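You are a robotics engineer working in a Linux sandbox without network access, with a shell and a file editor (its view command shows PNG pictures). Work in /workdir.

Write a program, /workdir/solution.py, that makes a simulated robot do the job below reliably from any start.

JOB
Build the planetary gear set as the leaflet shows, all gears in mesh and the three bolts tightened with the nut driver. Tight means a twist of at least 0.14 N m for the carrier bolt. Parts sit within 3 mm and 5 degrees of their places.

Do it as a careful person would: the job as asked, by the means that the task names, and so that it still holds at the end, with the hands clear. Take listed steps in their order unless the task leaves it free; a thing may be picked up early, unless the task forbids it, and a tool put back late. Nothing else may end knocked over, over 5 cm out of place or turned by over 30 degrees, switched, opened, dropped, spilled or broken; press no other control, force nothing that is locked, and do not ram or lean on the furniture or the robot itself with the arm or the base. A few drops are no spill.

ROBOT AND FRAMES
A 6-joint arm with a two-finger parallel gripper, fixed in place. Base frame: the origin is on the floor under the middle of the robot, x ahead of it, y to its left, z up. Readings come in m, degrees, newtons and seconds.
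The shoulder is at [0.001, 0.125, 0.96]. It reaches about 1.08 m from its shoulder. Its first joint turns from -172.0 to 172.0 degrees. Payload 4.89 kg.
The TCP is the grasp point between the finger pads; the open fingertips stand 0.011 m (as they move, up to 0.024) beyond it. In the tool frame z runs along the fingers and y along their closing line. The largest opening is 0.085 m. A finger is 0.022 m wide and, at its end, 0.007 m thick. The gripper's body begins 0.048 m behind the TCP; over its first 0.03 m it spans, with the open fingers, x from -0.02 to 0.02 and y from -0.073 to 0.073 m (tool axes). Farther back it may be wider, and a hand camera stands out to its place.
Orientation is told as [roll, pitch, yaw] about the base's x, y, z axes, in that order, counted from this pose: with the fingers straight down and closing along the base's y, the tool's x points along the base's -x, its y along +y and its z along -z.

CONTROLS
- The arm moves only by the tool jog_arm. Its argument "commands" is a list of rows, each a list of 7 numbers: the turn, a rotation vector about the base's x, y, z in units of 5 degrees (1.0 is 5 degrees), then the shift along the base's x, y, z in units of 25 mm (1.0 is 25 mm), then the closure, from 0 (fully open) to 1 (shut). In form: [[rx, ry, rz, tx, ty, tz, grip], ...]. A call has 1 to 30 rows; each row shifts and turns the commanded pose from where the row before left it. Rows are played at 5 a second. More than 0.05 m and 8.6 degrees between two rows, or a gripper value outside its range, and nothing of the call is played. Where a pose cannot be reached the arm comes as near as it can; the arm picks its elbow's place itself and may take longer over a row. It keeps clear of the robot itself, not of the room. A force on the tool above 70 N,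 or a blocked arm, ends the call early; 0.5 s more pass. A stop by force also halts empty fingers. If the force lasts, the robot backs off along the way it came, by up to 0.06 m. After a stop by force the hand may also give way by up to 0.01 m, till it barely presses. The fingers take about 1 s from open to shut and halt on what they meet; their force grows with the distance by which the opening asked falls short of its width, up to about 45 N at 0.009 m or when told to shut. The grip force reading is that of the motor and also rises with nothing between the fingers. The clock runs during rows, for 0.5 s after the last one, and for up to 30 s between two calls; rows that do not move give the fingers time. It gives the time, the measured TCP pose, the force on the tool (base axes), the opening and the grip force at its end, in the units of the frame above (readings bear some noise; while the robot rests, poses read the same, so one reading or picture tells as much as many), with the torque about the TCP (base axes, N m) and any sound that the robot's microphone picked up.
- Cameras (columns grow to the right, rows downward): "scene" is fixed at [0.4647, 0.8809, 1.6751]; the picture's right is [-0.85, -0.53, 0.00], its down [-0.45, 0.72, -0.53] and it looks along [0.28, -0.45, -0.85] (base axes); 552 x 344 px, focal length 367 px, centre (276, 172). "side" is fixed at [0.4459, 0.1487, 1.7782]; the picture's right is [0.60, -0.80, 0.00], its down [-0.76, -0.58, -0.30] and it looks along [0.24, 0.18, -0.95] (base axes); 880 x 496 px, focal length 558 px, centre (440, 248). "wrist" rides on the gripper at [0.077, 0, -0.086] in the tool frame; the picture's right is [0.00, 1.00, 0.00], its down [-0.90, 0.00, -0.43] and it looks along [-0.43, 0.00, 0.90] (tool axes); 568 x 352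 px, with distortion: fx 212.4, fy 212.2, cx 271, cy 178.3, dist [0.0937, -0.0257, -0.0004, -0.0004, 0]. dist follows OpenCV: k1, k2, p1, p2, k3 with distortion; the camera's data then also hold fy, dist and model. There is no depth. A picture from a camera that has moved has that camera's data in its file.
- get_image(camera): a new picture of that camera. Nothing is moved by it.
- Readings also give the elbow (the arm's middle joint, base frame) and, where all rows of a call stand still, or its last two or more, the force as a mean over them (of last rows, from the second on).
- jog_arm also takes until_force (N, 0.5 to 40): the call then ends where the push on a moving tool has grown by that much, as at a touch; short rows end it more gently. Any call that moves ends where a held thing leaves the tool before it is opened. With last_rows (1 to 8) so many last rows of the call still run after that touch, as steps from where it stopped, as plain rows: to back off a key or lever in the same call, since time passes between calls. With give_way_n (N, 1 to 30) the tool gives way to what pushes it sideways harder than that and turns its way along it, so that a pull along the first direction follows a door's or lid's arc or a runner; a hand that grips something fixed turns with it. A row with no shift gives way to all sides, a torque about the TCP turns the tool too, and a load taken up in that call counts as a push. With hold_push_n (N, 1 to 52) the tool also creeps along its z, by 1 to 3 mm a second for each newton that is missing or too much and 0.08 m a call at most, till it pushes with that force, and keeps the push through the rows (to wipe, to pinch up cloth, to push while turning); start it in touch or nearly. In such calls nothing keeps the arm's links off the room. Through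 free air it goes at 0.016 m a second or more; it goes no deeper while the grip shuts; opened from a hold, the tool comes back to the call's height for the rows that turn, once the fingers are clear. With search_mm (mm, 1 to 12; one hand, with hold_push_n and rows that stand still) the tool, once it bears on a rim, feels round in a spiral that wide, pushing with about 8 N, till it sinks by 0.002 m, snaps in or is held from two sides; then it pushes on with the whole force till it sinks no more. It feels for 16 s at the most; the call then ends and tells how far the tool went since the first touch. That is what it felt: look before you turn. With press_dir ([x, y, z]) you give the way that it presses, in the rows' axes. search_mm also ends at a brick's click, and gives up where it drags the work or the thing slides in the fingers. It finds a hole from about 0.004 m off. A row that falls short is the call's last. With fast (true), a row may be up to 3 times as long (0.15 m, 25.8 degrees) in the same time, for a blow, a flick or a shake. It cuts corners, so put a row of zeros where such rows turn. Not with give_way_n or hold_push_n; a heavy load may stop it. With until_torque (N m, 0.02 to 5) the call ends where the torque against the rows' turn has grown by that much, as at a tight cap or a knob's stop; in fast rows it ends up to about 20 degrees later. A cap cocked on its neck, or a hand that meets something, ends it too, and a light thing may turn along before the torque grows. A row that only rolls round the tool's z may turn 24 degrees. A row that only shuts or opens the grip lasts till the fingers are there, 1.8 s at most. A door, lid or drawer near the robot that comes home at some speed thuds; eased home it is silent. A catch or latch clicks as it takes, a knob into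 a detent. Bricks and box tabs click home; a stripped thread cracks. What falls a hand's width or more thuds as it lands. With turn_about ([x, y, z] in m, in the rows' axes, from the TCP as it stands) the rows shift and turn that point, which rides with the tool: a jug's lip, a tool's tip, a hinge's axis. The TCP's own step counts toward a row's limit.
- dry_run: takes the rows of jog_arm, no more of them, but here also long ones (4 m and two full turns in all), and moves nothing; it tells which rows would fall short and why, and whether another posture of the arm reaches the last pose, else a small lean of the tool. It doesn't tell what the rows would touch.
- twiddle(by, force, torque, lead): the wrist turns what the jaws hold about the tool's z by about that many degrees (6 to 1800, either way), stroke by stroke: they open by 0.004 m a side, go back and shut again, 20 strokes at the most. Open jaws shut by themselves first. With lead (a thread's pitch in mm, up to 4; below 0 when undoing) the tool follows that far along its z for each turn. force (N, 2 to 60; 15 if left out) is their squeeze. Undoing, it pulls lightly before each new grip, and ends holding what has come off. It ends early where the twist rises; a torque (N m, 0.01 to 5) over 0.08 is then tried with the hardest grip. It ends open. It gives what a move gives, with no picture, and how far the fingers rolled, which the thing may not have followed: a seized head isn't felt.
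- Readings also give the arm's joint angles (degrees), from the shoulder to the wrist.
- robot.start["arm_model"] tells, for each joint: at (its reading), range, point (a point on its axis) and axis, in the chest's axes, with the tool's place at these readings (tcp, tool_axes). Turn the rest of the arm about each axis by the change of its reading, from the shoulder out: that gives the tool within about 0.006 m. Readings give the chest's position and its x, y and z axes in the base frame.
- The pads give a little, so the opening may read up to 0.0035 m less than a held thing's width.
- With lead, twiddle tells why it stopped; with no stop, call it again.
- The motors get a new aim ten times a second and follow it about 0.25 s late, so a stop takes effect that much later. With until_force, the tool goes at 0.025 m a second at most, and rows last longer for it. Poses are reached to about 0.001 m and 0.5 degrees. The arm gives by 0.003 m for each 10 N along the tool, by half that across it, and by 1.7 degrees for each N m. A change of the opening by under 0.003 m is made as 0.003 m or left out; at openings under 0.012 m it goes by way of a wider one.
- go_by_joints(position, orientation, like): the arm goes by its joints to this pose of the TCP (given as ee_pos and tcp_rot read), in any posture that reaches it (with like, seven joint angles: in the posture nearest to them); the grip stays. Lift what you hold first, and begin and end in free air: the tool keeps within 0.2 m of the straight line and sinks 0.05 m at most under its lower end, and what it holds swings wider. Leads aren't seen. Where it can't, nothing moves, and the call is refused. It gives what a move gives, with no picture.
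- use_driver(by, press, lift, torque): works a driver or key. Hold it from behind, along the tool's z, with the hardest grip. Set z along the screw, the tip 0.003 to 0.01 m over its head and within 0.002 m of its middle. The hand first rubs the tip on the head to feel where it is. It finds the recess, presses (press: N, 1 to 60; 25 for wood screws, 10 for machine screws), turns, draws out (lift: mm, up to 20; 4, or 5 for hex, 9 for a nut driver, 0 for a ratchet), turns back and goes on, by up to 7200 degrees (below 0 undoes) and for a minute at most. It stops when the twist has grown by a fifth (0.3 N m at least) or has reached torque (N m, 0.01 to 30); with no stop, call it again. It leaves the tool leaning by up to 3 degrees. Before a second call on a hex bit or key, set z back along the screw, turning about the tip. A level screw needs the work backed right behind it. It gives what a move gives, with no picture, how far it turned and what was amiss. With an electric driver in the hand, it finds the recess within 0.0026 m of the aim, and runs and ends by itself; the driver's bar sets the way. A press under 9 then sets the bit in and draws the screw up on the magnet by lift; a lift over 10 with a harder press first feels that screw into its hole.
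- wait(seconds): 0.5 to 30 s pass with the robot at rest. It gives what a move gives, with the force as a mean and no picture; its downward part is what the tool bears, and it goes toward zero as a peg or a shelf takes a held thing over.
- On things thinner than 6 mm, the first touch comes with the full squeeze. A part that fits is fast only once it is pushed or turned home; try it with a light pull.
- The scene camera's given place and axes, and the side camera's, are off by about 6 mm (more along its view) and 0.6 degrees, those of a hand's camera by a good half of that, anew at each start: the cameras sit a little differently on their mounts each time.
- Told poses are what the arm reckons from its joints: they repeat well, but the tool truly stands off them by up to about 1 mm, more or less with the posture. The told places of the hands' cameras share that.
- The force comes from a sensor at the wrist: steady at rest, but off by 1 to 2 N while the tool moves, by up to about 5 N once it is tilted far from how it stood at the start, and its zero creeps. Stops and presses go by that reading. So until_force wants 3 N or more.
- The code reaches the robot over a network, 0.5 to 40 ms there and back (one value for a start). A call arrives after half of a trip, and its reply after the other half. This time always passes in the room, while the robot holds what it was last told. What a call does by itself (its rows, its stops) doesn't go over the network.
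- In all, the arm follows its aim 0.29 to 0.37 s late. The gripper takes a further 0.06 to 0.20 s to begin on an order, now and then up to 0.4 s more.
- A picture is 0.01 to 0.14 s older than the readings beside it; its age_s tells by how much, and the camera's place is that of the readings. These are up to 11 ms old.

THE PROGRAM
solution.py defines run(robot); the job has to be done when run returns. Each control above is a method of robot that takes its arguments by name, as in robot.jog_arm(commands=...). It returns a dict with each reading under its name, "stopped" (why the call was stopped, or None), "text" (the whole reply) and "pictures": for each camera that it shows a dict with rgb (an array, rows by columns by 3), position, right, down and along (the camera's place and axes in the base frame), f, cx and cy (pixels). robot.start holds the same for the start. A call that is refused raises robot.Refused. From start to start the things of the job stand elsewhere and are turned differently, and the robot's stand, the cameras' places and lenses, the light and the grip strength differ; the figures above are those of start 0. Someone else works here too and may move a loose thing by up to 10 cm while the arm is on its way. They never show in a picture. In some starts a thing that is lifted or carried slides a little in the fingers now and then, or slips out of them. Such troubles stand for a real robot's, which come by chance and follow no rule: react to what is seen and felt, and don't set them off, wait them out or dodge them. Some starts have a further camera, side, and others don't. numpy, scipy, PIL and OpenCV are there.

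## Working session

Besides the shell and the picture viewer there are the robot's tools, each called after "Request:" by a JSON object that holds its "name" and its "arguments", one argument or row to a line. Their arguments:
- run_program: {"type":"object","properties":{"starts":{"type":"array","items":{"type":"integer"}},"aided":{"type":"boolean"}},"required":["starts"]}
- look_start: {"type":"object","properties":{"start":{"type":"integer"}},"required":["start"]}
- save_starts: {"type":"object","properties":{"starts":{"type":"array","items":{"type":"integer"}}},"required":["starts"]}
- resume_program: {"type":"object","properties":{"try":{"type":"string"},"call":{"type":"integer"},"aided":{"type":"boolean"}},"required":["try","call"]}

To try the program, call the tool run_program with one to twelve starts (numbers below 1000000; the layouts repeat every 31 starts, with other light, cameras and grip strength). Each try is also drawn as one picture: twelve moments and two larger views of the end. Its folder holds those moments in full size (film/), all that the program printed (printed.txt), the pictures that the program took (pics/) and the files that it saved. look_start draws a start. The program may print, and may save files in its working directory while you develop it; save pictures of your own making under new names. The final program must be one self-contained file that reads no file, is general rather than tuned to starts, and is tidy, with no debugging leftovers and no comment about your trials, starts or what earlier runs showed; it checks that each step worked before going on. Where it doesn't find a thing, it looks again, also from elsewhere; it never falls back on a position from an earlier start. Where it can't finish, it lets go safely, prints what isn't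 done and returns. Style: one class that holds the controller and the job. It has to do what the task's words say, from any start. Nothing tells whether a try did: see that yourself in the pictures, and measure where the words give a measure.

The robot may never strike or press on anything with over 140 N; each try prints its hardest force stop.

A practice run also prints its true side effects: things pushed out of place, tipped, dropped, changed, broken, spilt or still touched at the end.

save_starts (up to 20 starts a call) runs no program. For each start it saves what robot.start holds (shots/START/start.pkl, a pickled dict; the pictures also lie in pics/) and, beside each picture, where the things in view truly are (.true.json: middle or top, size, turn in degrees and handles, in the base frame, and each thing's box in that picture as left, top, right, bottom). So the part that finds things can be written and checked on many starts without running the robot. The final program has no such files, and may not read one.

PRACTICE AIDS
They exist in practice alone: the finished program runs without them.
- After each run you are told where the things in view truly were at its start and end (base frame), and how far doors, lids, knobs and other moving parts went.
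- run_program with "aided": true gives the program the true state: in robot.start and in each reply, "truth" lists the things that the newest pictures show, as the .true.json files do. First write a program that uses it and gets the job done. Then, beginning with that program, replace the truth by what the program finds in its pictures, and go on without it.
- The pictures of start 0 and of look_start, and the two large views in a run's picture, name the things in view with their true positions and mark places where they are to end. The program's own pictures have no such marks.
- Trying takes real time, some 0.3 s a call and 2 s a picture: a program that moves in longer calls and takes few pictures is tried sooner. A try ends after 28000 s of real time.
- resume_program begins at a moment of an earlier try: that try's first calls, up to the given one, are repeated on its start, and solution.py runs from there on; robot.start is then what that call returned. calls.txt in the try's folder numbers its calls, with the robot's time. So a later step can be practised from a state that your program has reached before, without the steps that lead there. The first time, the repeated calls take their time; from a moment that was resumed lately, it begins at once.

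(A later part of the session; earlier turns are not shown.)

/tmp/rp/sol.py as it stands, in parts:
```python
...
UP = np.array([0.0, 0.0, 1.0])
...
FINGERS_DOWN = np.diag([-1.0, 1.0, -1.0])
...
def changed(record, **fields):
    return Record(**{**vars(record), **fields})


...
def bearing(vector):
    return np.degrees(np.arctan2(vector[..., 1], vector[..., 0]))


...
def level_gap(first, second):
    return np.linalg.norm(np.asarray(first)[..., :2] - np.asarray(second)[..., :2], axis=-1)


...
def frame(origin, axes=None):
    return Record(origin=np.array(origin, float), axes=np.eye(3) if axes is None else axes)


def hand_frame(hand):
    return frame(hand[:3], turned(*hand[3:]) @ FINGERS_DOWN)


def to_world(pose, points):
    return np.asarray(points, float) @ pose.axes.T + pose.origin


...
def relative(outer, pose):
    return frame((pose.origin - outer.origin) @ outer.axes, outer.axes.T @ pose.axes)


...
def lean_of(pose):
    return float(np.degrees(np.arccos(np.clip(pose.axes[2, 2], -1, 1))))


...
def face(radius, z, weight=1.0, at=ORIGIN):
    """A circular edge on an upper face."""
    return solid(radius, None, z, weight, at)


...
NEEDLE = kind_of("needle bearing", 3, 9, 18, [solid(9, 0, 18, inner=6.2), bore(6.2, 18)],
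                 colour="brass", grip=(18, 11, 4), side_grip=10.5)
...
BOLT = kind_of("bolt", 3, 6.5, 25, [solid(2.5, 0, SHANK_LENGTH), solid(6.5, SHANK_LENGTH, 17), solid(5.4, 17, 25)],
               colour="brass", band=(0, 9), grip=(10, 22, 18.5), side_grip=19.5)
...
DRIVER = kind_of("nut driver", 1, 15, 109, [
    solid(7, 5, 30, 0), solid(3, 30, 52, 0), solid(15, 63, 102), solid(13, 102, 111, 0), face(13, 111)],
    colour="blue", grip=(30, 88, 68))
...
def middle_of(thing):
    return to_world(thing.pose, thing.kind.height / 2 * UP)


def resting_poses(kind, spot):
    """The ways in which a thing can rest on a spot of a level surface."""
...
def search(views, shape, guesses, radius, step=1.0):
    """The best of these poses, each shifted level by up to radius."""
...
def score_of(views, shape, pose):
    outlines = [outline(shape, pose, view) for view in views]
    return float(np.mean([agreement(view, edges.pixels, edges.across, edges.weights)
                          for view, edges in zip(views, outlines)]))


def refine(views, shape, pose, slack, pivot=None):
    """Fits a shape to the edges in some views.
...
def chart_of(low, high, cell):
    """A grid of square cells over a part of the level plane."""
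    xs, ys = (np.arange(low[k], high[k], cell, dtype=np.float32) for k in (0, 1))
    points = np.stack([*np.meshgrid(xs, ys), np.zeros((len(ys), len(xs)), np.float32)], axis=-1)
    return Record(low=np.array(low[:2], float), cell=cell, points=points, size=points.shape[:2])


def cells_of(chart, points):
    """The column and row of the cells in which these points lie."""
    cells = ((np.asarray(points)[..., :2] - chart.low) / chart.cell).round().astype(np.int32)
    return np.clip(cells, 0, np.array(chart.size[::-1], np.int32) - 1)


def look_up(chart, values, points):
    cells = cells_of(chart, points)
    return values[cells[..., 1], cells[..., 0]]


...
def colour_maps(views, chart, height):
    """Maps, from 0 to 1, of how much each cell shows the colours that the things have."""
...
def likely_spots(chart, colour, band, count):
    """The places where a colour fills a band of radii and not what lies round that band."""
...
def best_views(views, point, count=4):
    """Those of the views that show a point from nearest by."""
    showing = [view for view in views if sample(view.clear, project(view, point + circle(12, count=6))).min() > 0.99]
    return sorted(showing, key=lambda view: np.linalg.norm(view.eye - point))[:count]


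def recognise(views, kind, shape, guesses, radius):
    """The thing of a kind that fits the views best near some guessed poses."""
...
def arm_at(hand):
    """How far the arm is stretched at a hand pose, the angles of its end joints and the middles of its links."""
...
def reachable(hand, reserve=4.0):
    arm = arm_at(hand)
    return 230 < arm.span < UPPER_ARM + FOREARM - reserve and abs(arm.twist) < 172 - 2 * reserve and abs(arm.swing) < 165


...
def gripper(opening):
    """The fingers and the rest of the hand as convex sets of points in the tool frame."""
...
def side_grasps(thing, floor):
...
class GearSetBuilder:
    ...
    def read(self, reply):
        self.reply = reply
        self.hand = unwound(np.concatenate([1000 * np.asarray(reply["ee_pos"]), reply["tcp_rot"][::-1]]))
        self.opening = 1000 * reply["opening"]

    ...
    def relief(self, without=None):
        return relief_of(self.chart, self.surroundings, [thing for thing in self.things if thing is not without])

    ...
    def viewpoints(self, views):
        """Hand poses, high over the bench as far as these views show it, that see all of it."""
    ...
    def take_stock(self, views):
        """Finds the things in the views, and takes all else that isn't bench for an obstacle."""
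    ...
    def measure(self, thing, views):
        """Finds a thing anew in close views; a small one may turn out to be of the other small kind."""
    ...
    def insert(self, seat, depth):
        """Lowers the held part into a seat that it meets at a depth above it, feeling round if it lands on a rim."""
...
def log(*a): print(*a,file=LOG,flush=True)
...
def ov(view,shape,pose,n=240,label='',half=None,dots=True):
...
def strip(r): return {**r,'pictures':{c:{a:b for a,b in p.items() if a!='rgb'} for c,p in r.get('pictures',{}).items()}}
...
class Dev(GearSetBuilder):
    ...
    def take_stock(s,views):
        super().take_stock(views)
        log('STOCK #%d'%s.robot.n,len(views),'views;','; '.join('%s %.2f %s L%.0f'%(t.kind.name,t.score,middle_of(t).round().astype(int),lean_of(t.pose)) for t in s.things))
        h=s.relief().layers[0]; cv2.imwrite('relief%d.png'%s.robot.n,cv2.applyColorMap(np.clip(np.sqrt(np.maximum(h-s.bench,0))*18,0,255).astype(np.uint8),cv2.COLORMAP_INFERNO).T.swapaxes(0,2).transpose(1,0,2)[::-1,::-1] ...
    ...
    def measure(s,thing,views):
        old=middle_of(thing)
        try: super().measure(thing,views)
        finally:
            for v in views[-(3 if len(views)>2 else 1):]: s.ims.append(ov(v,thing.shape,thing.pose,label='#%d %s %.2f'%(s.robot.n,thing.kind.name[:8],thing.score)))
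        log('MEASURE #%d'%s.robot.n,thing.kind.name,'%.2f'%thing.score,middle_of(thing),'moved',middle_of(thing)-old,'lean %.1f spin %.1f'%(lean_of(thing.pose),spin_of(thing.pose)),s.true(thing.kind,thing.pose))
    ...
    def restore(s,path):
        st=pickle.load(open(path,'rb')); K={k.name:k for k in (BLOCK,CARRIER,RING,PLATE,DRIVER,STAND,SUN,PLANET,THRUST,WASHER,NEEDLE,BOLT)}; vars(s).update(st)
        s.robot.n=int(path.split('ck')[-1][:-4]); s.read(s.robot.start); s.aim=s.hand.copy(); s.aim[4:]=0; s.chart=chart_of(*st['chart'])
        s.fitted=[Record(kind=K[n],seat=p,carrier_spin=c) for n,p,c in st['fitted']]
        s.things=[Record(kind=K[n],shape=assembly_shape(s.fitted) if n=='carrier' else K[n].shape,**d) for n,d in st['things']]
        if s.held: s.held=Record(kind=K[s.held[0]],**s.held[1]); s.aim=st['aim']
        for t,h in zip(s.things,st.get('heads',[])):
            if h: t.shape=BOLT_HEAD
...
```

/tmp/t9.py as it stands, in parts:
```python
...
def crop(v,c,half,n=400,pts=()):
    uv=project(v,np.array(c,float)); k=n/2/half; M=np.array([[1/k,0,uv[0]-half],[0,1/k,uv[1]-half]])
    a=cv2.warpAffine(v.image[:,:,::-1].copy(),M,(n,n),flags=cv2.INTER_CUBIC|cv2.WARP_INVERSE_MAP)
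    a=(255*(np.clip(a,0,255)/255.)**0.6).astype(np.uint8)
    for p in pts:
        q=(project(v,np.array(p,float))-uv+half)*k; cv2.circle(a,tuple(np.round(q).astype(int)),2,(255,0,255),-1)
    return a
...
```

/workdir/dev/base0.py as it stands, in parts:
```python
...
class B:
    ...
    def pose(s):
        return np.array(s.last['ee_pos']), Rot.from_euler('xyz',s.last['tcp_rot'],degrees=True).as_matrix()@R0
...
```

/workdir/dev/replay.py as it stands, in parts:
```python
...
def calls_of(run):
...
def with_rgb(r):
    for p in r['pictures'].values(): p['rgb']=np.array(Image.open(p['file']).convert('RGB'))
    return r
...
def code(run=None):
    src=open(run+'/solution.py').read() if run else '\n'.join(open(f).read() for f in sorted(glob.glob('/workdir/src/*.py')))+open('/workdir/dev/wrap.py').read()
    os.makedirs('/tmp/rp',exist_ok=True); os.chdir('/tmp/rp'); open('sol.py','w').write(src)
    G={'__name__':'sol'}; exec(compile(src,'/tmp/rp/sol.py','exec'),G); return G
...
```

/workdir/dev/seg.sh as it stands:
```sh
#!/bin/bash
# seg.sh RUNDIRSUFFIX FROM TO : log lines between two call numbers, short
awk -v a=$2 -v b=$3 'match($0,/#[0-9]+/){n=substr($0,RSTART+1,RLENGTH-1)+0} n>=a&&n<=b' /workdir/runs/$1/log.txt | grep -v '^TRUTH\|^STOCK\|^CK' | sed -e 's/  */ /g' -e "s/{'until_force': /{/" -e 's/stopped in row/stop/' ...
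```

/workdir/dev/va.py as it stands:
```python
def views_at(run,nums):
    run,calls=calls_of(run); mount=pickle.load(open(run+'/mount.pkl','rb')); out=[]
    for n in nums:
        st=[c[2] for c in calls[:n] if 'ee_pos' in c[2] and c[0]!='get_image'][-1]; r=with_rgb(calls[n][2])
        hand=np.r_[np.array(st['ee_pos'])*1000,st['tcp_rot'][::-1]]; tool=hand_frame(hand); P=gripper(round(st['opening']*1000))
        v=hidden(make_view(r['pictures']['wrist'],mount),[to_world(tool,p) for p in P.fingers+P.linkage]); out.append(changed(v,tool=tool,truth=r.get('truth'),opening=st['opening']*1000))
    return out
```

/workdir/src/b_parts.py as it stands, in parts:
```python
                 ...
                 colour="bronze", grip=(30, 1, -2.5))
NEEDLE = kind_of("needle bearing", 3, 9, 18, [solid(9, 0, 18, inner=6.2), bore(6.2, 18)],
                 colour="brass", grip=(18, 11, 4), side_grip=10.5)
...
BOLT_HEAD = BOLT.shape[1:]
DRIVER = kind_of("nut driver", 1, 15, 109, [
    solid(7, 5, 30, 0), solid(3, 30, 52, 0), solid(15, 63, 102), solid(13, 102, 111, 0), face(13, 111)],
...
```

```bash
cd /workdir && for p in "14 137" "21 164" "4 221" "4 330" "4 365" "28 164"; do set -- $p; echo "== $p"; grep -A1 "TROUBLE #$2 " runs/023_start$1/log.txt | grep TRUTH | grep -o "([^(]*\(bolt\|e bearing\)[^)]*)" | tr '\n' ' '; echo; awk -v b=$2 'match($0,/#[0-9]+/){n=substr($0,RSTART+1,RLENGTH-1)+0} /^STOCK/{ if(n<=b) p=$0; else if(!q) q=$0} END{print p; print q}' runs/023_start$1/log.txt | while read l; do echo "$l" | grep -o "STOCK #[0-9]*\|\(bolt\|needle bearing\) [^;]*" | sed 's/needle bearing/ndl/' | tr '\n' ';'; echo; done; done; dev/seg.sh 023_start4 322 330 130; dev/seg.sh 023_start4 358 365 130;  dev/seg.sh 023_start28 158 164 130
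```

```text
== 14 137
('e bearing', [714, 382, 761], 0) ('e bearing', [746, 535, 749], 0) ('e bearing', [506, 643, 749], 0) ('rier bolt', [510, 573, 746], 76) 
STOCK #31;ndl 0.78 [551 485 750] L0;ndl 0.77 [480 584 749] L0;ndl 0.74 [746 535 750] L0;bolt 0.48 [553 421 748] L84;bolt 0.44 [692 628 747] L84;bolt 0.44 [510 571 748] L79;ndl 0.27 [1169 -235  749] L90;bolt 0.21 [441 908 747] L86;
STOCK #161;ndl 0.80 [506 642 749] L0;ndl 0.73 [746 535 750] L0;bolt 0.53 [553 422 748] L85;bolt 0.51 [509 572 746] L78;ndl 0.44 [509 860 749] L93;bolt 0.43 [692 628 747] L86;bolt 0.41 [1153 -318  747] L87;
== 21 164
('e bearing', [641, 804, 749], 0) ('e bearing', [546, 382, 761], 0) ('e bearing', [609, 416, 761], 0) ('rier bolt', [416, 630, 747], 90) 
STOCK #39;ndl 0.71 [462 628 749] L0;ndl 0.69 [704 475 749] L0;ndl 0.63 [596 743 748] L0;bolt 0.45 [472 519 746] L85;ndl 0.39 [1140 -372  749] L88;bolt 0.38 [414 629 747] L90;
STOCK #189;ndl 0.66 [641 806 749] L0;bolt 0.52 [473 520 746] L84;bolt 0.35 [414 629 746] L88;bolt 0.32 [1068 -386  746] L89;bolt 0.28 [555 689 747] L88;ndl 0.27 [385 984 749] L89;
== 4 221
('e bearing', [580, 657, 758], 0) ('e bearing', [510, 630, 749], 90) ('e bearing', [610, 826, 749], 0) ('rier bolt', [820, 490, 747], 90) 
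STOCK #138;ndl 0.69 [610 827 748] L0;ndl 0.60 [508 631 748] L94;bolt 0.49 [477 668 747] L87;bolt 0.48 [522 465 746] L88;ndl 0.45 [674  48 749] L87;bolt 0.44 [821 491 746] L85;ndl 0.22 [1134  105  748] L96;
STOCK #241;ndl 0.68 [609 827 748] L0;ndl 0.63 [510 630 750] L83;bolt 0.55 [521 465 746] L85;bolt 0.46 [478 667 747] L84;bolt 0.44 [821 490 746] L86;bolt 0.27 [981 673 745] L91;ndl 0.27 [436 949 749] L89;
== 4 330
('e bearing', [580, 657, 758], 0) ('e bearing', [726, 456, 761], 0) ('e bearing', [655, 452, 761], 0) ('rier bolt', [820, 490, 747], 90) 
STOCK #241;ndl 0.68 [609 827 748] L0;ndl 0.63 [510 630 750] L83;bolt 0.55 [521 465 746] L85;bolt 0.46 [478 667 747] L84;bolt 0.44 [821 490 746] L86;bolt 0.27 [981 673 745] L91;ndl 0.27 [436 949 749] L89;
STOCK #346;bolt 0.51 [522 465 747] L87;bolt 0.46 [820 491 747] L84;bolt 0.44 [478 667 748] L82;bolt 0.29 [895 621 752] L180;
== 4 365
('e bearing', [580, 657, 758], 0) ('e bearing', [726, 456, 761], 0) ('e bearing', [655, 452, 761], 0) ('rier bolt', [820, 490, 747], 90) 
STOCK #346;bolt 0.51 [522 465 747] L87;bolt 0.46 [820 491 747] L84;bolt 0.44 [478 667 748] L82;bolt 0.29 [895 621 752] L180;
STOCK #385;ndl 0.55 [579 657 758] L0;bolt 0.52 [522 465 746] L87;bolt 0.49 [477 668 746] L86;bolt 0.46 [820 491 746] L85;ndl 0.30 [511 421 748] L90;bolt 0.27 [591 664 754] L92;
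== 28 164
('e bearing', [610, 349, 761], 0) ('e bearing', [680, 337, 761], 0) ('e bearing', [562, 764, 749], 0) ('rier bolt', [523, 623, 753], 180) 
STOCK #35;ndl 0.81 [501 513 749] L0;ndl 0.69 [753 732 749] L0;bolt 0.54 [522 623 753] L180;bolt 0.51 [800 391 747] L84;bolt 0.45 [832 326 747] L91;ndl 0.27 [436 909 749] L89;ndl 0.25 [1143 -358  749] L91;bolt 0.22 [ 492 1032  746] L90;
STOCK #188;ndl 0.69 [562 765 748] L0;bolt 0.55 [522 623 752] L180;bolt 0.46 [832 326 747] L90;bolt 0.44 [800 391 747] L84;ndl 0.33 [1111 -383  748] L92;bolt 0.27 [1159 -283  747] L88;
 #322 15 [714.6 451.5 823.4] [-0.5 -0.4 -0.1] F [-0.9, 0.5, 0.7] M [-0.1, -0.11, 0.0] op 17.9 36.5 
 #324 6 [654.3 451.5 813.3] [-0.5 -0.2 0.3] F [0.3, 0.5, 0.6] M [-0.08, 0.05, 0.0] op 17.9 36.8 
GRIP #325 needle bearing [-0.93 -0.33 27.46] change [-0.75 -0.32 0. ] [0. 0. 0.] score 0.72 TRUE d=[ 0.33 0.27 -1.16] tilt 0 
MEASURE #325 carrier 0.75 [691.85 433.1 756.74] moved [ 0.39 -0.28 0. ] lean 0.0 spin 33.2 TRUE d=[-1.15 0.1 -0.26] tilt 0 dyaw -0
 #326 2 [654.4 451.8 805. ] [-0.5 -0.2 0.3] F [0.1, 0.2, 1.1] M [-0.05, 0.03, 0.01] op 17.9 37.2 
 #327 10 {8} [654.4 451.9 778.5] [-0.5 -0.2 0.2] F [-0.8, -0.6, 5.4] M [-0.07, 0.07, 0.02] op 17.9 36.8 
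 #328 1 [654.4 451.8 778.5] [-0.5 -0.2 0.3] F [0.0, 0.1, 1.6] M [-0.02, 0.01, 0.03] op 23.7 0.0 
 #329 5 [654.7 452.5 821. ] [-0.5 -0.2 0.3] F [0.5, 0.1, 0.7] M [-0.02, 0.08, 0.0] op 23.7 0.1 
SITS #330 needle bearing True 0.60 gap 0.6 
CONFIRM #330 needle bearing 6 TRUE d=[-0.22 -0.68 -0.76] tilt 0 real 554s
TROUBLE #330 RuntimeError("the fingers can't get at the needle bearing") in ['fit', 'take', 'approach', 'plan_grasp']
MEASURE #358 bolt 0.44 [477.65 667.99 745.52] moved [-0.08 0.97 -2.35] lean 86.5 spin 89.8 TRUE d=[-342.35 177.99 -1.48] tilt 90 
 #359 1 [478.7 684.7 813.7] [87.7 -0.2 -0.3] F [-0.4, 0.6, 1.3] M [-0.1, -0.04, 0.02] op 50.4 0.0 
 #360 18 [790.5 407.4 812.3] [174.5 45.9 -0.6] F [1.9, 0.2, 1.1] M [-0.03, 0.31, -0.01] op 50.4 0.1 
 #362 10 [805.6 577.8 811.8] [174.8 46.1 0.1] F [1.6, 0.3, 1.3] M [-0.02, 0.28, -0.04] op 50.4 0.0 
 #364 7 [798.5 492.7 812.3] [174.8 46.1 0. ] F [2.0, 0.2, 1.5] M [-0.02, 0.36, -0.04] op 50.4 0.1 
MEASURE #365 bolt 0.54 [819.32 490.78 745.5 ] moved [-0.87 0.11 -1.21] lean 86.2 spin 164.0 TRUE d=[-0.68 0.78 -1.5 ] tilt 90 
TROUBLE #365 RuntimeError("the fingers can't get at the bolt") in ['fit', 'take', 'approach', 'plan_grasp']
GRIP #158 needle bearing [-0.38 0.39 28.38] change [-0.54 0.39 0. ] [0. 0. 0.] score 0.66 TRUE d=[ 0.38 0.59 -0.88] tilt 0 
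MEASURE #158 carrier 0.74 [641.63 323. 756.92] moved [-0.07 0.08 0. ] lean 0.0 spin 20.2 TRUE d=[-0.37 -0. -0.08] tilt 0 dyaw 0.2
 #159 2 [609.3 348.7 805.6] [47.8 0.2 0.1] F [0.0, 0.3, 0.7] M [-0.04, -0.02, 0.0] op 18.1 36.0 
 #160 2 [610.4 349.2 805.5] [47.8 0.2 0.1] F [0.2, -0.1, 0.7] M [0.0, 0.01, 0.0] op 18.1 36.4 
 #161 10 {8} [610.4 349.3 779.4] [47.8 0.2 0. ] F [-0.7, -0.2, 3.8] M [-0.04, 0.01, -0.01] op 18.1 35.7 
 #162 1 [610.3 349.3 777.5] [47.8 0.2 0. ] F [0.2, 0.3, 0.7] M [-0.07, 0.02, 0.0] op 24.3 0.0 
 #163 5 [610.5 349. 822.7] [47.8 0.2 0. ] F [0.1, 0.4, 0.1] M [-0.04, -0.01, -0.02] op 24.3 0.1 
SITS #164 needle bearing True 0.61 gap 0.6 
CONFIRM #164 needle bearing 6 TRUE d=[-0.09 0.4 -0.58] tilt 0 real 286s
TROUBLE #164 RuntimeError("the fingers can't get at the needle bearing") in ['fit', 'take', 'approach', 'plan_grasp']
```

```bash
cd /workdir && cat > /tmp/a.py <<'E'
import sys; sys.path.insert(0,'/workdir/dev')
from replay import *
G=code(); globals().update(G); exec(open('/workdir/dev/va.py').read())
def sv(run,end):
    r,calls=calls_of(run); nums=[]; i=end
    while i>0 and (calls[i][0]!='get_image' or [c[2] for c in calls[:i] if c[0]!='get_image'][-1]['ee_pos'][2]>0.95):
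        if calls[i][0]=='get_image': nums.append(i)
        i-=1
    return views_at(run,nums[::-1])
rows=[]
for run,end,pts in (('023_start4',346,[(580,657,758),(895,621,752),(436,949,749)]),('023_start1',545,[(612,669,755),(526,1030,746)]),('023_start14',161,[(509,860,749),(441,908,747),(1153,-318,747)])):
    vs=sv(run,end)
    for p in pts:
        b=best_views(vs,np.array(p,float),2)
        for v in b+b[:1]*(2-len(b)): rows.append(ov(v,NEEDLE.shape,frame(np.array(p)-9*UP),n=190,half=32,dots=False,label=str(p)))
while len(rows)%8: rows.append(rows[0]*0)
im=np.vstack([np.hstack(rows[i:i+8]) for i in range(0,len(rows),8)])
r=cv2.imread('/workdir/runs/023_start4/relief346.png'); r=cv2.resize(r,(int(r.shape[1]*420/r.shape[0]),420)); pad=np.zeros((420,im.shape[1],3),np.uint8); pad[:,:r.shape[1]]=r
r=cv2.imread('/workdir/runs/023_start4/pics/000_scene.png'); pad[:r.shape[0],-r.shape[1]:]=r[:420]
cv2.imwrite('/tmp/o.png',np.vstack([im,pad]))
E
python3 /tmp/a.py 2>&1 | tail
```

```text
(no output)
```

View /tmp/o.png

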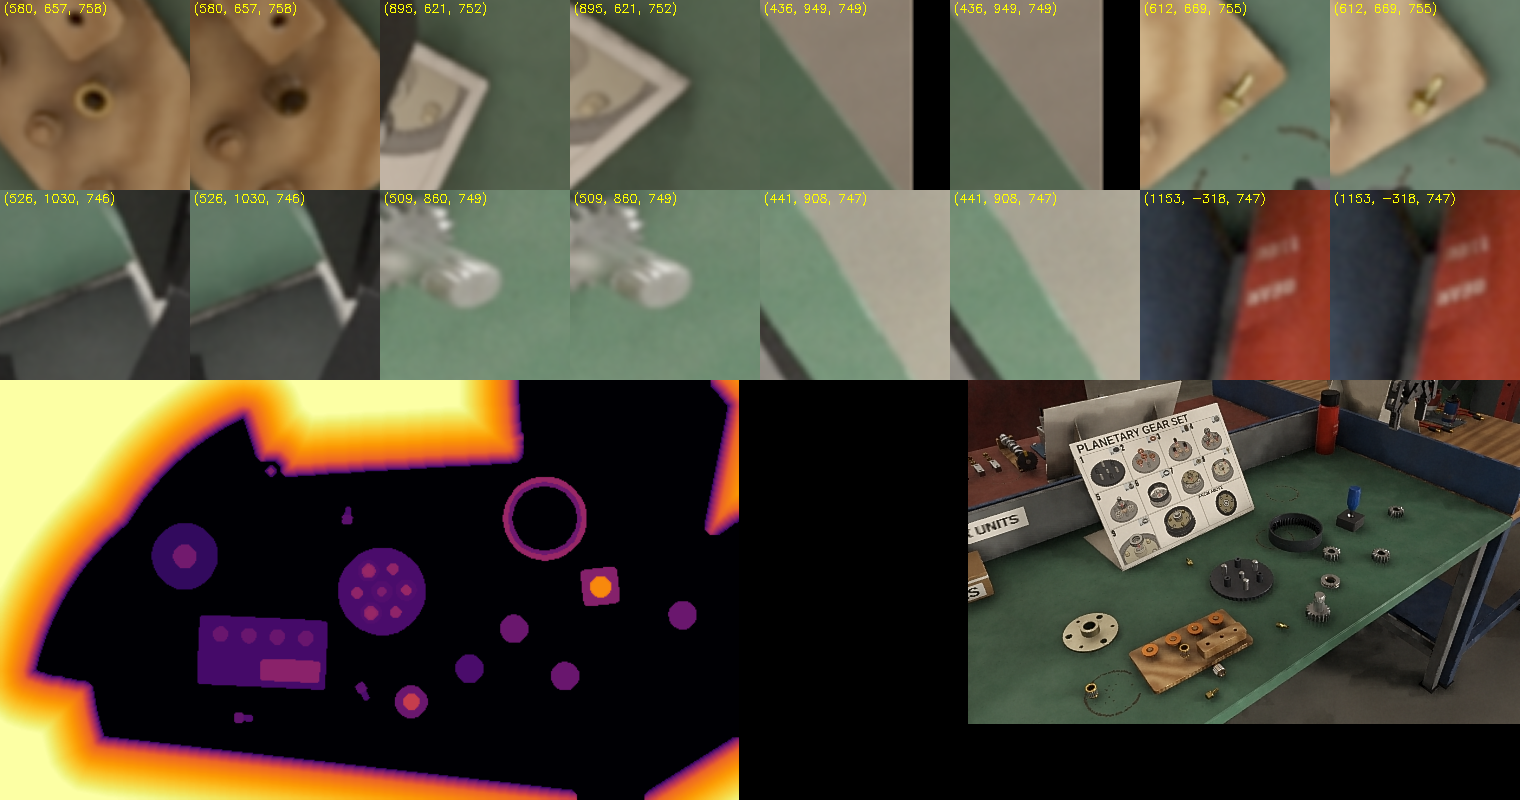

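```bash
cd /workdir && cat > /tmp/a.py <<'E'
import sys; sys.path.insert(0,'/workdir/dev')
from replay import *
G=code(); globals().update(G); exec(open('/workdir/dev/va.py').read())
def sv(run,end):
    r,calls=calls_of(run); nums=[]; i=end
    while i>0 and (calls[i][0]!='get_image' or [c[2] for c in calls[:i] if c[0]!='get_image'][-1]['ee_pos'][2]>0.95):
        if calls[i][0]=='get_image': nums.append(i)
        i-=1
    return views_at(run,nums[::-1])
class F:
    Refused=Exception
r,calls=calls_of('023_start4'); F.start=with_rgb(calls[330][2] if 'ee_pos' in calls[330][2] else calls[329][2])
d=Dev(F); d.restore(r+'/ck330.pkl'); vs=sv('023_start4',346)
b=d.viewpoints(vs)[1]; d.chart=chart_of(b.min(axis=0)-80,b.max(axis=0)+80,2.0); d.take_stock(vs)
t=min(d.things,key=lambda t:level_gap(middle_of(t),[819,490]))
d.measure(t,views_at('023_start4',[361,363,365])); print(middle_of(t),t.pose.origin,lean_of(t.pose),d.bench)
rel=d.relief(without=t)
for g in sorted(side_grasps(t,d.bench+.01),key=lambda g:g.cost)[:14]:
    tool,parts=hand_frame(g.hand),gripper(22)
    print(g.purpose,g.hand,reachable(g.hand),['%.1f'%(look_up(rel.chart,rel.layers[l],p)-p[:,2]).max() for p,l in ((to_world(tool,np.vstack(parts.fingers)),0),(to_world(tool,np.vstack([*parts.linkage,parts.body]))-4*UP,2),(arm_at(g.hand).links-58*UP,-1))])
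maps=colour_maps(vs,d.chart,d.bench); print(likely_spots(d.chart,np.maximum(maps['brass'],.6*maps['steel']),(0,9),20))
c=cells_of(d.chart,np.array([590,640,0])); crop=lambda m:cv2.resize(np.clip(m[c[1]-70:c[1]+70,c[0]-70:c[0]+70]*255,0,255).astype(np.uint8),None,fx=2.5,fy=2.5)
cv2.imwrite('/tmp/o.png',np.hstack([crop(maps[k]) for k in ('brass','steel','wood','dark')]))
E
python3 /tmp/a.py 2>&1 | tail -20 | cut -c1-700
```

```text
[819.32 490.78 745.5 ] [831.54 488.27 744.68] 86.23540971043691 739.243825872522
raise [794.38 495.9  762.42 168.41  60.     0.  ] True ['-1.8', '8.3', '21.0']
raise [795.51 495.66 764.27 168.41  60.     0.  ] True ['-3.6', '6.5', '19.2']
raise [796.11 495.54 764.08 168.41  53.     0.  ] True ['-1.8', '0.3', '-13.8']
raise [797.58 495.24 765.95 168.41  53.     0.  ] True ['-3.6', '-1.6', '-15.7']
raise [797.84 495.19 765.43 168.41  46.     0.  ] True ['-1.8', '-7.2', '-43.3']
raise [799.72 494.8  767.3  168.41  46.     0.  ] True ['-3.6', '-13.1', '-45.1']
move [801.72 494.39 765.21 -11.59   0.     0.  ] True ['-2.2', '-38.2', '-150.2']
move [801.72 494.39 765.21 168.41   0.     0.  ] True ['-2.2', '-38.2', '-150.2']
move [801.72 494.39 767.21 -11.59   0.     0.  ] True ['-4.2', '-40.2', '-152.2']
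move [801.72 494.39 767.21 168.41   0.     0.  ] True ['-4.2', '-40.2', '-152.2']
move [804.66 493.79 765.02   3.41   0.     0.  ] True ['-2.0', '-38.0', '-150.0']
move [806.74 493.36 767.24 -11.59  15.     0.  ] False ['-2.2', '-35.8', '-69.2']
move [804.66 493.79 765.02 -26.59   0.     0.  ] True ['-2.0', '-38.0', '-150.0']
move [796.71 495.42 767.24 -11.59 -15.     0.  ] True ['-2.2', '-34.0', '-121.7']
[array([478., 672.,   0.]), array([814., 490.,   0.]), array([526., 466.,   0.]), array([ 434., -206.,    0.]), array([1164.,  144.,    0.]), array([ 438., -228.,    0.]), array([ 388., 1008.,    0.]), array([ 430., -188.,    0.]), array([548., 274.,   0.]), array([1140.,  358.,    0.]), array([1130.,  148.,    0.]), array([576., 290.,   0.]), array([1148.,  334.,    0.]), array([674.,  82.,   0.]), array([566., 270.,   0.]), array([1156.,  304.,    0.]), array([656., -94.,   0.]), array([562., 300.,   0.]), array([1162.,  278.,    0.]), array([670., -80.,   0.])]
```

View /tmp/o.png

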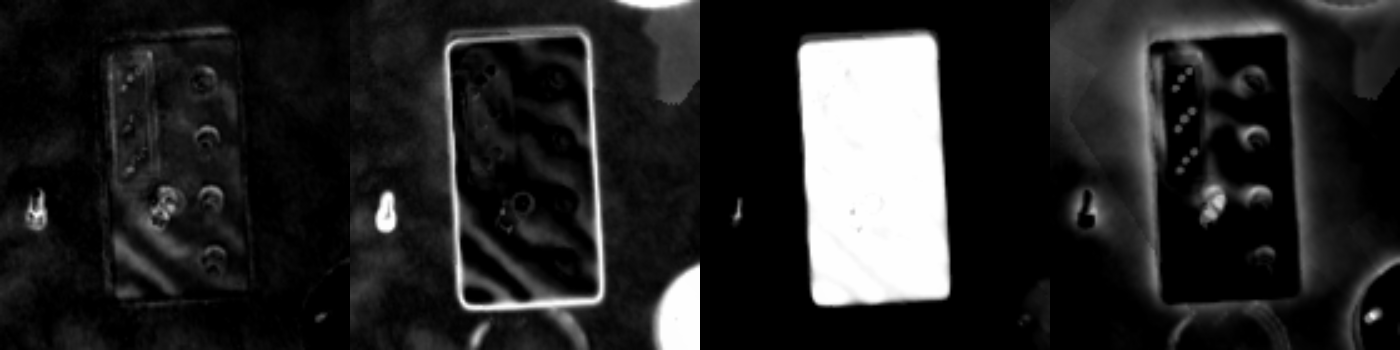

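```bash
cd /workdir && cat >> dev/va.py <<'E'
def sv(run,end):
    r,calls=calls_of(run); nums=[]; i=end
    while i>0 and (calls[i][0]!='get_image' or [c[2] for c in calls[:i] if c[0]!='get_image'][-1]['ee_pos'][2]>0.95):
        if calls[i][0]=='get_image': nums.append(i)
        i-=1
    return views_at(run,nums[::-1])
def dev_at(run,ck):
    r,calls=calls_of(run)
    class F: Refused=Exception
    F.start=[c[2] for c in calls[:ck+1] if 'ee_pos' in c[2] and c[0]!='get_image'][-1]
    d=Dev(F); d.restore(r+'/ck%d.pkl'%ck); return d
def grid(ims,n,path='/tmp/o.png'):
    ims=list(ims)
    while len(ims)%n: ims.append(ims[0]*0)
    cv2.imwrite(path,np.vstack([np.hstack(ims[i:i+n]) for i in range(0,len(ims),n)]))
E
cat > dev/pre.py <<'E'
import sys; sys.path.insert(0,'/workdir/dev')
from replay import *
G=code(); globals().update(G); exec(open('/workdir/dev/va.py').read())
E
grep "MEASURE #5[5-9]\|PICK #5[5-9]" runs/023_start1/log.txt | cut -c1-130
cat > /tmp/a.py <<'E'
exec(open('/workdir/dev/pre.py').read())
r,calls=calls_of('023_start1'); nums=[i for i in range(546,592) if calls[i][0]=='get_image' and not 557<i<580]; print(nums)
vs=views_at('023_start1',nums[:4]); ims=[]
for pair,spot in ((vs[:2],[624.,676,748.4]),(vs[:2],[612.,670,748.4]),(vs[2:4],[612.,670,748.4])):
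    for k in (NEEDLE,BOLT):
        f=recognise(pair,k,k.shape,resting_poses(k,np.array(spot)),7); print(k.name,f.score,middle_of(f),lean_of(f.pose),bearing(f.pose.axes[:,2]))
    v=pair[-1]; ims.append(ov(v,BOLT.shape,f.pose,n=260,half=35)); 
    h=v.hues['image']; ims.append(ov(changed(v,image=np.clip((h-np.median(h[100:200,220:320],axis=(0,1)))*5+110,0,255).astype(np.float32)),BOLT.shape,f.pose,n=260,half=35,dots=False))
grid(ims,6)
E
python3 /tmp/a.py 2>&1 | tail -20 | cut -c1-700
```

```text
MEASURE #551 bolt 0.36 [624.16 675.84 755.23] moved [0.36 0.15 0.11] lean 87.0 spin -153.4 TRUE d=[-48.84 265.84 -22.77] tilt 0 
PICK #551 bolt move cost 200.5 [608.17 667.63 774.69  27.18   0.     0.  ] 22
MEASURE #585 bolt 0.59 [609.98 669.99 755.23] moved [-0.13 -0.45  0.09] lean 87.0 spin 19.8 TRUE d=[-63.02 259.99 -22.77] tilt 0 
PICK #585 bolt move cost 201.6 [626.98 675.84 774.7   19.     0.     0.  ] 22
[549, 551, 583, 585]
needle bearing 0.199346094030184 [617.59 677.33 758.1 ] 84.76339637014834 31.50881473476213
bolt 0.38151342462139526 [623.62 675.77 756.18] 86.63929809360882 -152.3463430853773
needle bearing 0.4812277108625605 [610.81 675.05 754.46] 98.08151784930465 -0.8872960907803203
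bolt 0.632905702626442 [609.44 669.27 755.67] 84.75399272737268 19.8167503342163
needle bearing 0.23476154880690892 [606.36 675.34 756.82] 90.14279307841595 0.4412211920444659
bolt 0.5740126017542835 [609.97 670.01 755.07] 86.73779276071434 18.914930263020462
```

View /tmp/o.png

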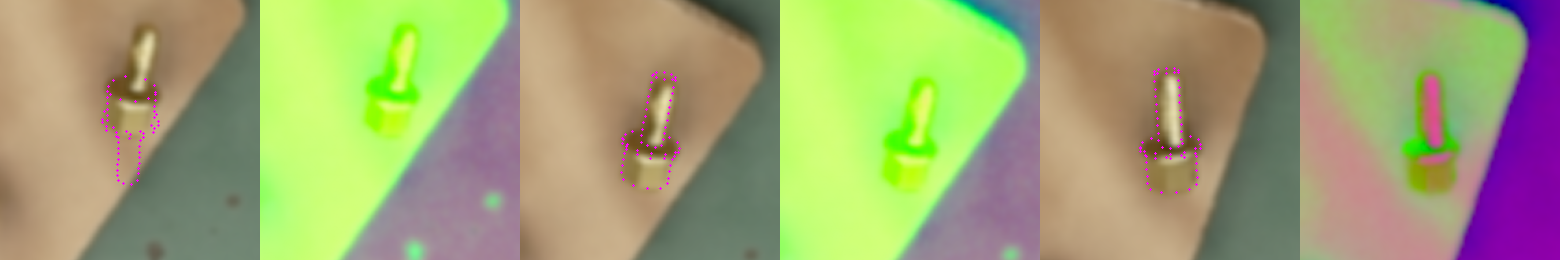

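```bash
cd /workdir && cat > /tmp/g.py <<'E'
import re,glob,sys,numpy as np
from collections import defaultdict
D=defaultdict(list)
for f in sorted(glob.glob('runs/%s*/log.txt'%sys.argv[1])):
    for l in open(f):
        m=re.match(r'GRIP #(\d+) (.*?) \[(.*?)\] change \[(.*?)\].*score (\S+) TRUE d=\[(.*?)\] tilt (\d+)',l)
        if m and m[2] not in('bolt',):
            c=np.array(m[4].split(),float); t=np.array(m[6].split(),float)
            if np.linalg.norm(t)<25: D[m[2]].append(np.r_[c,t,float(m[5])])
            if m[2]!='ring gear' and np.linalg.norm(t)<25 and (np.abs(c).max()>2 or np.abs(t).max()>2.2 or int(m[7])>2): print(f[5:16],l.strip()[:170])
np.set_printoptions(precision=2,suppress=True,linewidth=200)
for k,v in D.items(): v=np.array(v); print(k,len(v),v.mean(0),v.std(0),v[:,-1].min())
E
python3 /tmp/g.py 023; grep -h "SITS" runs/023*/log.txt | awk '{k=$3; ok=($4=="True"||$5=="True"); s=($4=="True"||$4=="False")?$5:$6; if(ok){n[k]++; if(!(k in mn)||s<mn[k])mn[k]=s} else bad[k]++} END{for(k in n) print k,n[k],"min",mn[k],"false",bad[k]+0}'; grep -h "clarity" runs/023*/log.txt | awk '{print $3,$NF}' | sort | awk '{if($1!=p){print "first",$0; if(p)print "last",q} p=$1;q=$0} END{print "last",q}'
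```

```text
023_start19 GRIP #299 planet gear [ 0.19  0.07 26.78] change [0.15 0.07 0.  ] [0. 0. 0.] score 0.81 TRUE d=[-0.14 -0.84  0.22] tilt 180 dyaw -0.1
bronze washer 48 [-0.32  0.11  0.    0.4   0.26 -0.34  0.85] [0.33 0.18 0.   0.59 0.45 0.66 0.07] 0.58
needle bearing 36 [-0.64  0.18  0.    0.72  0.52 -0.31  0.72] [0.33 0.24 0.   0.53 0.45 0.53 0.07] 0.61
planet gear 36 [-0.06  0.17  0.    0.17 -0.06 -0.25  0.8 ] [0.39 0.22 0.   0.5  0.61 0.65 0.05] 0.61
sun gear 12 [ 0.05 -0.01  0.   -0.28 -0.14 -0.24  0.65] [0.42 0.46 0.   0.57 0.5  0.53 0.06] 0.55
ring gear 26 [-0.33 -0.87  3.52 -0.2   0.18  1.22  0.53] [0.66 2.16 2.36 1.4  0.74 2.39 0.16] 0.06
carrier plate 4 [-0.29  0.16  0.    0.22  0.72 -0.36  0.76] [0.21 0.2  0.   0.53 0.41 0.3  0.03] 0.73
thrust bearing 3 [-0.3   0.09  0.    0.72  0.42 -0.35  0.8 ] [0.06 0.16 0.   0.41 0.3  0.47 0.03] 0.75
bronze 48 min 0.78 false 0
thrust 3 min 0.75 false 0
needle 36 min 0.44 false 0
ring 4 min 0.49 false 0
bolt 12 min 0.38 false 1
carrier 4 min 0.67 false 0
sun 12 min 0.72 false 0
planet 36 min 0.65 false 0
first planet 0.181
first ring 0.115
last planet 0.344
first sun 0.138
last ring 0.209
last sun 0.240
```

```bash
cd /workdir && cat > /tmp/a.py <<'E'
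exec(open('/workdir/dev/pre.py').read())
import re
ims=[]
top=[face(13.5,111)]
for run in ('023_start21','023_start0','023_start1','023_start5'):
    L=[l for l in open('/workdir/runs/%s/log.txt'%run) if l.startswith('GRIP') and 'nut driver' in l][:5]
    nums=[int(re.search(r'#(\d+)',l)[1]) for l in L]; g0=np.array(re.search(r'\[(.*?)\]',L[0])[1].split(),float)
    for v in views_at(run,nums):
        loc=changed(v,eye=relative(v.tool,frame(v.eye)).origin,axes=v.axes@v.tool.axes)
        g=frame(g0,FINGERS_DOWN); out=[]
        for sh in (DRIVER.shape,top):
            p=search([loc],sh,[frame(g0+z*UP,FINGERS_DOWN) for z in np.arange(-4,20,.5)],0); p=refine([loc],sh,p,(0,0,1,0,0,0)); out+=[p.origin[2]-g0[2],score_of([loc],sh,p)]
        print(run,np.array(out))
    ims.append(ov(loc,DRIVER.shape,g,n=400,half=70)); 
grid(ims,4)
E
python3 /tmp/a.py 2>&1 | tail -20 | cut -c1-700
```

```text
023_start21 [-0.35  0.32 -0.98  0.46]
023_start21 [-0.3   0.26 -0.87  0.52]
023_start21 [2.82 0.32 2.2  0.55]
023_start21 [11.58  0.43 10.85  0.32]
023_start21 [13.62  0.5  12.83  0.3 ]
023_start0 [ 0.13  0.41 -0.49  0.49]
023_start0 [0.63 0.3  0.   0.55]
023_start0 [0.82 0.31 0.19 0.58]
023_start0 [0.9  0.32 0.29 0.55]
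023_start1 [1.12 0.26 0.53 0.4 ]
023_start1 [0.62 0.29 0.16 0.46]
023_start1 [1.32 0.3  0.68 0.51]
023_start1 [ 0.46  0.26 -0.14  0.5 ]
023_start5 [0.88 0.3  0.02 0.53]
023_start5 [ 0.58  0.29 -0.03  0.62]
023_start5 [ 0.43  0.33 -0.15  0.65]
023_start5 [-0.89  0.33 -1.44  0.53]
```

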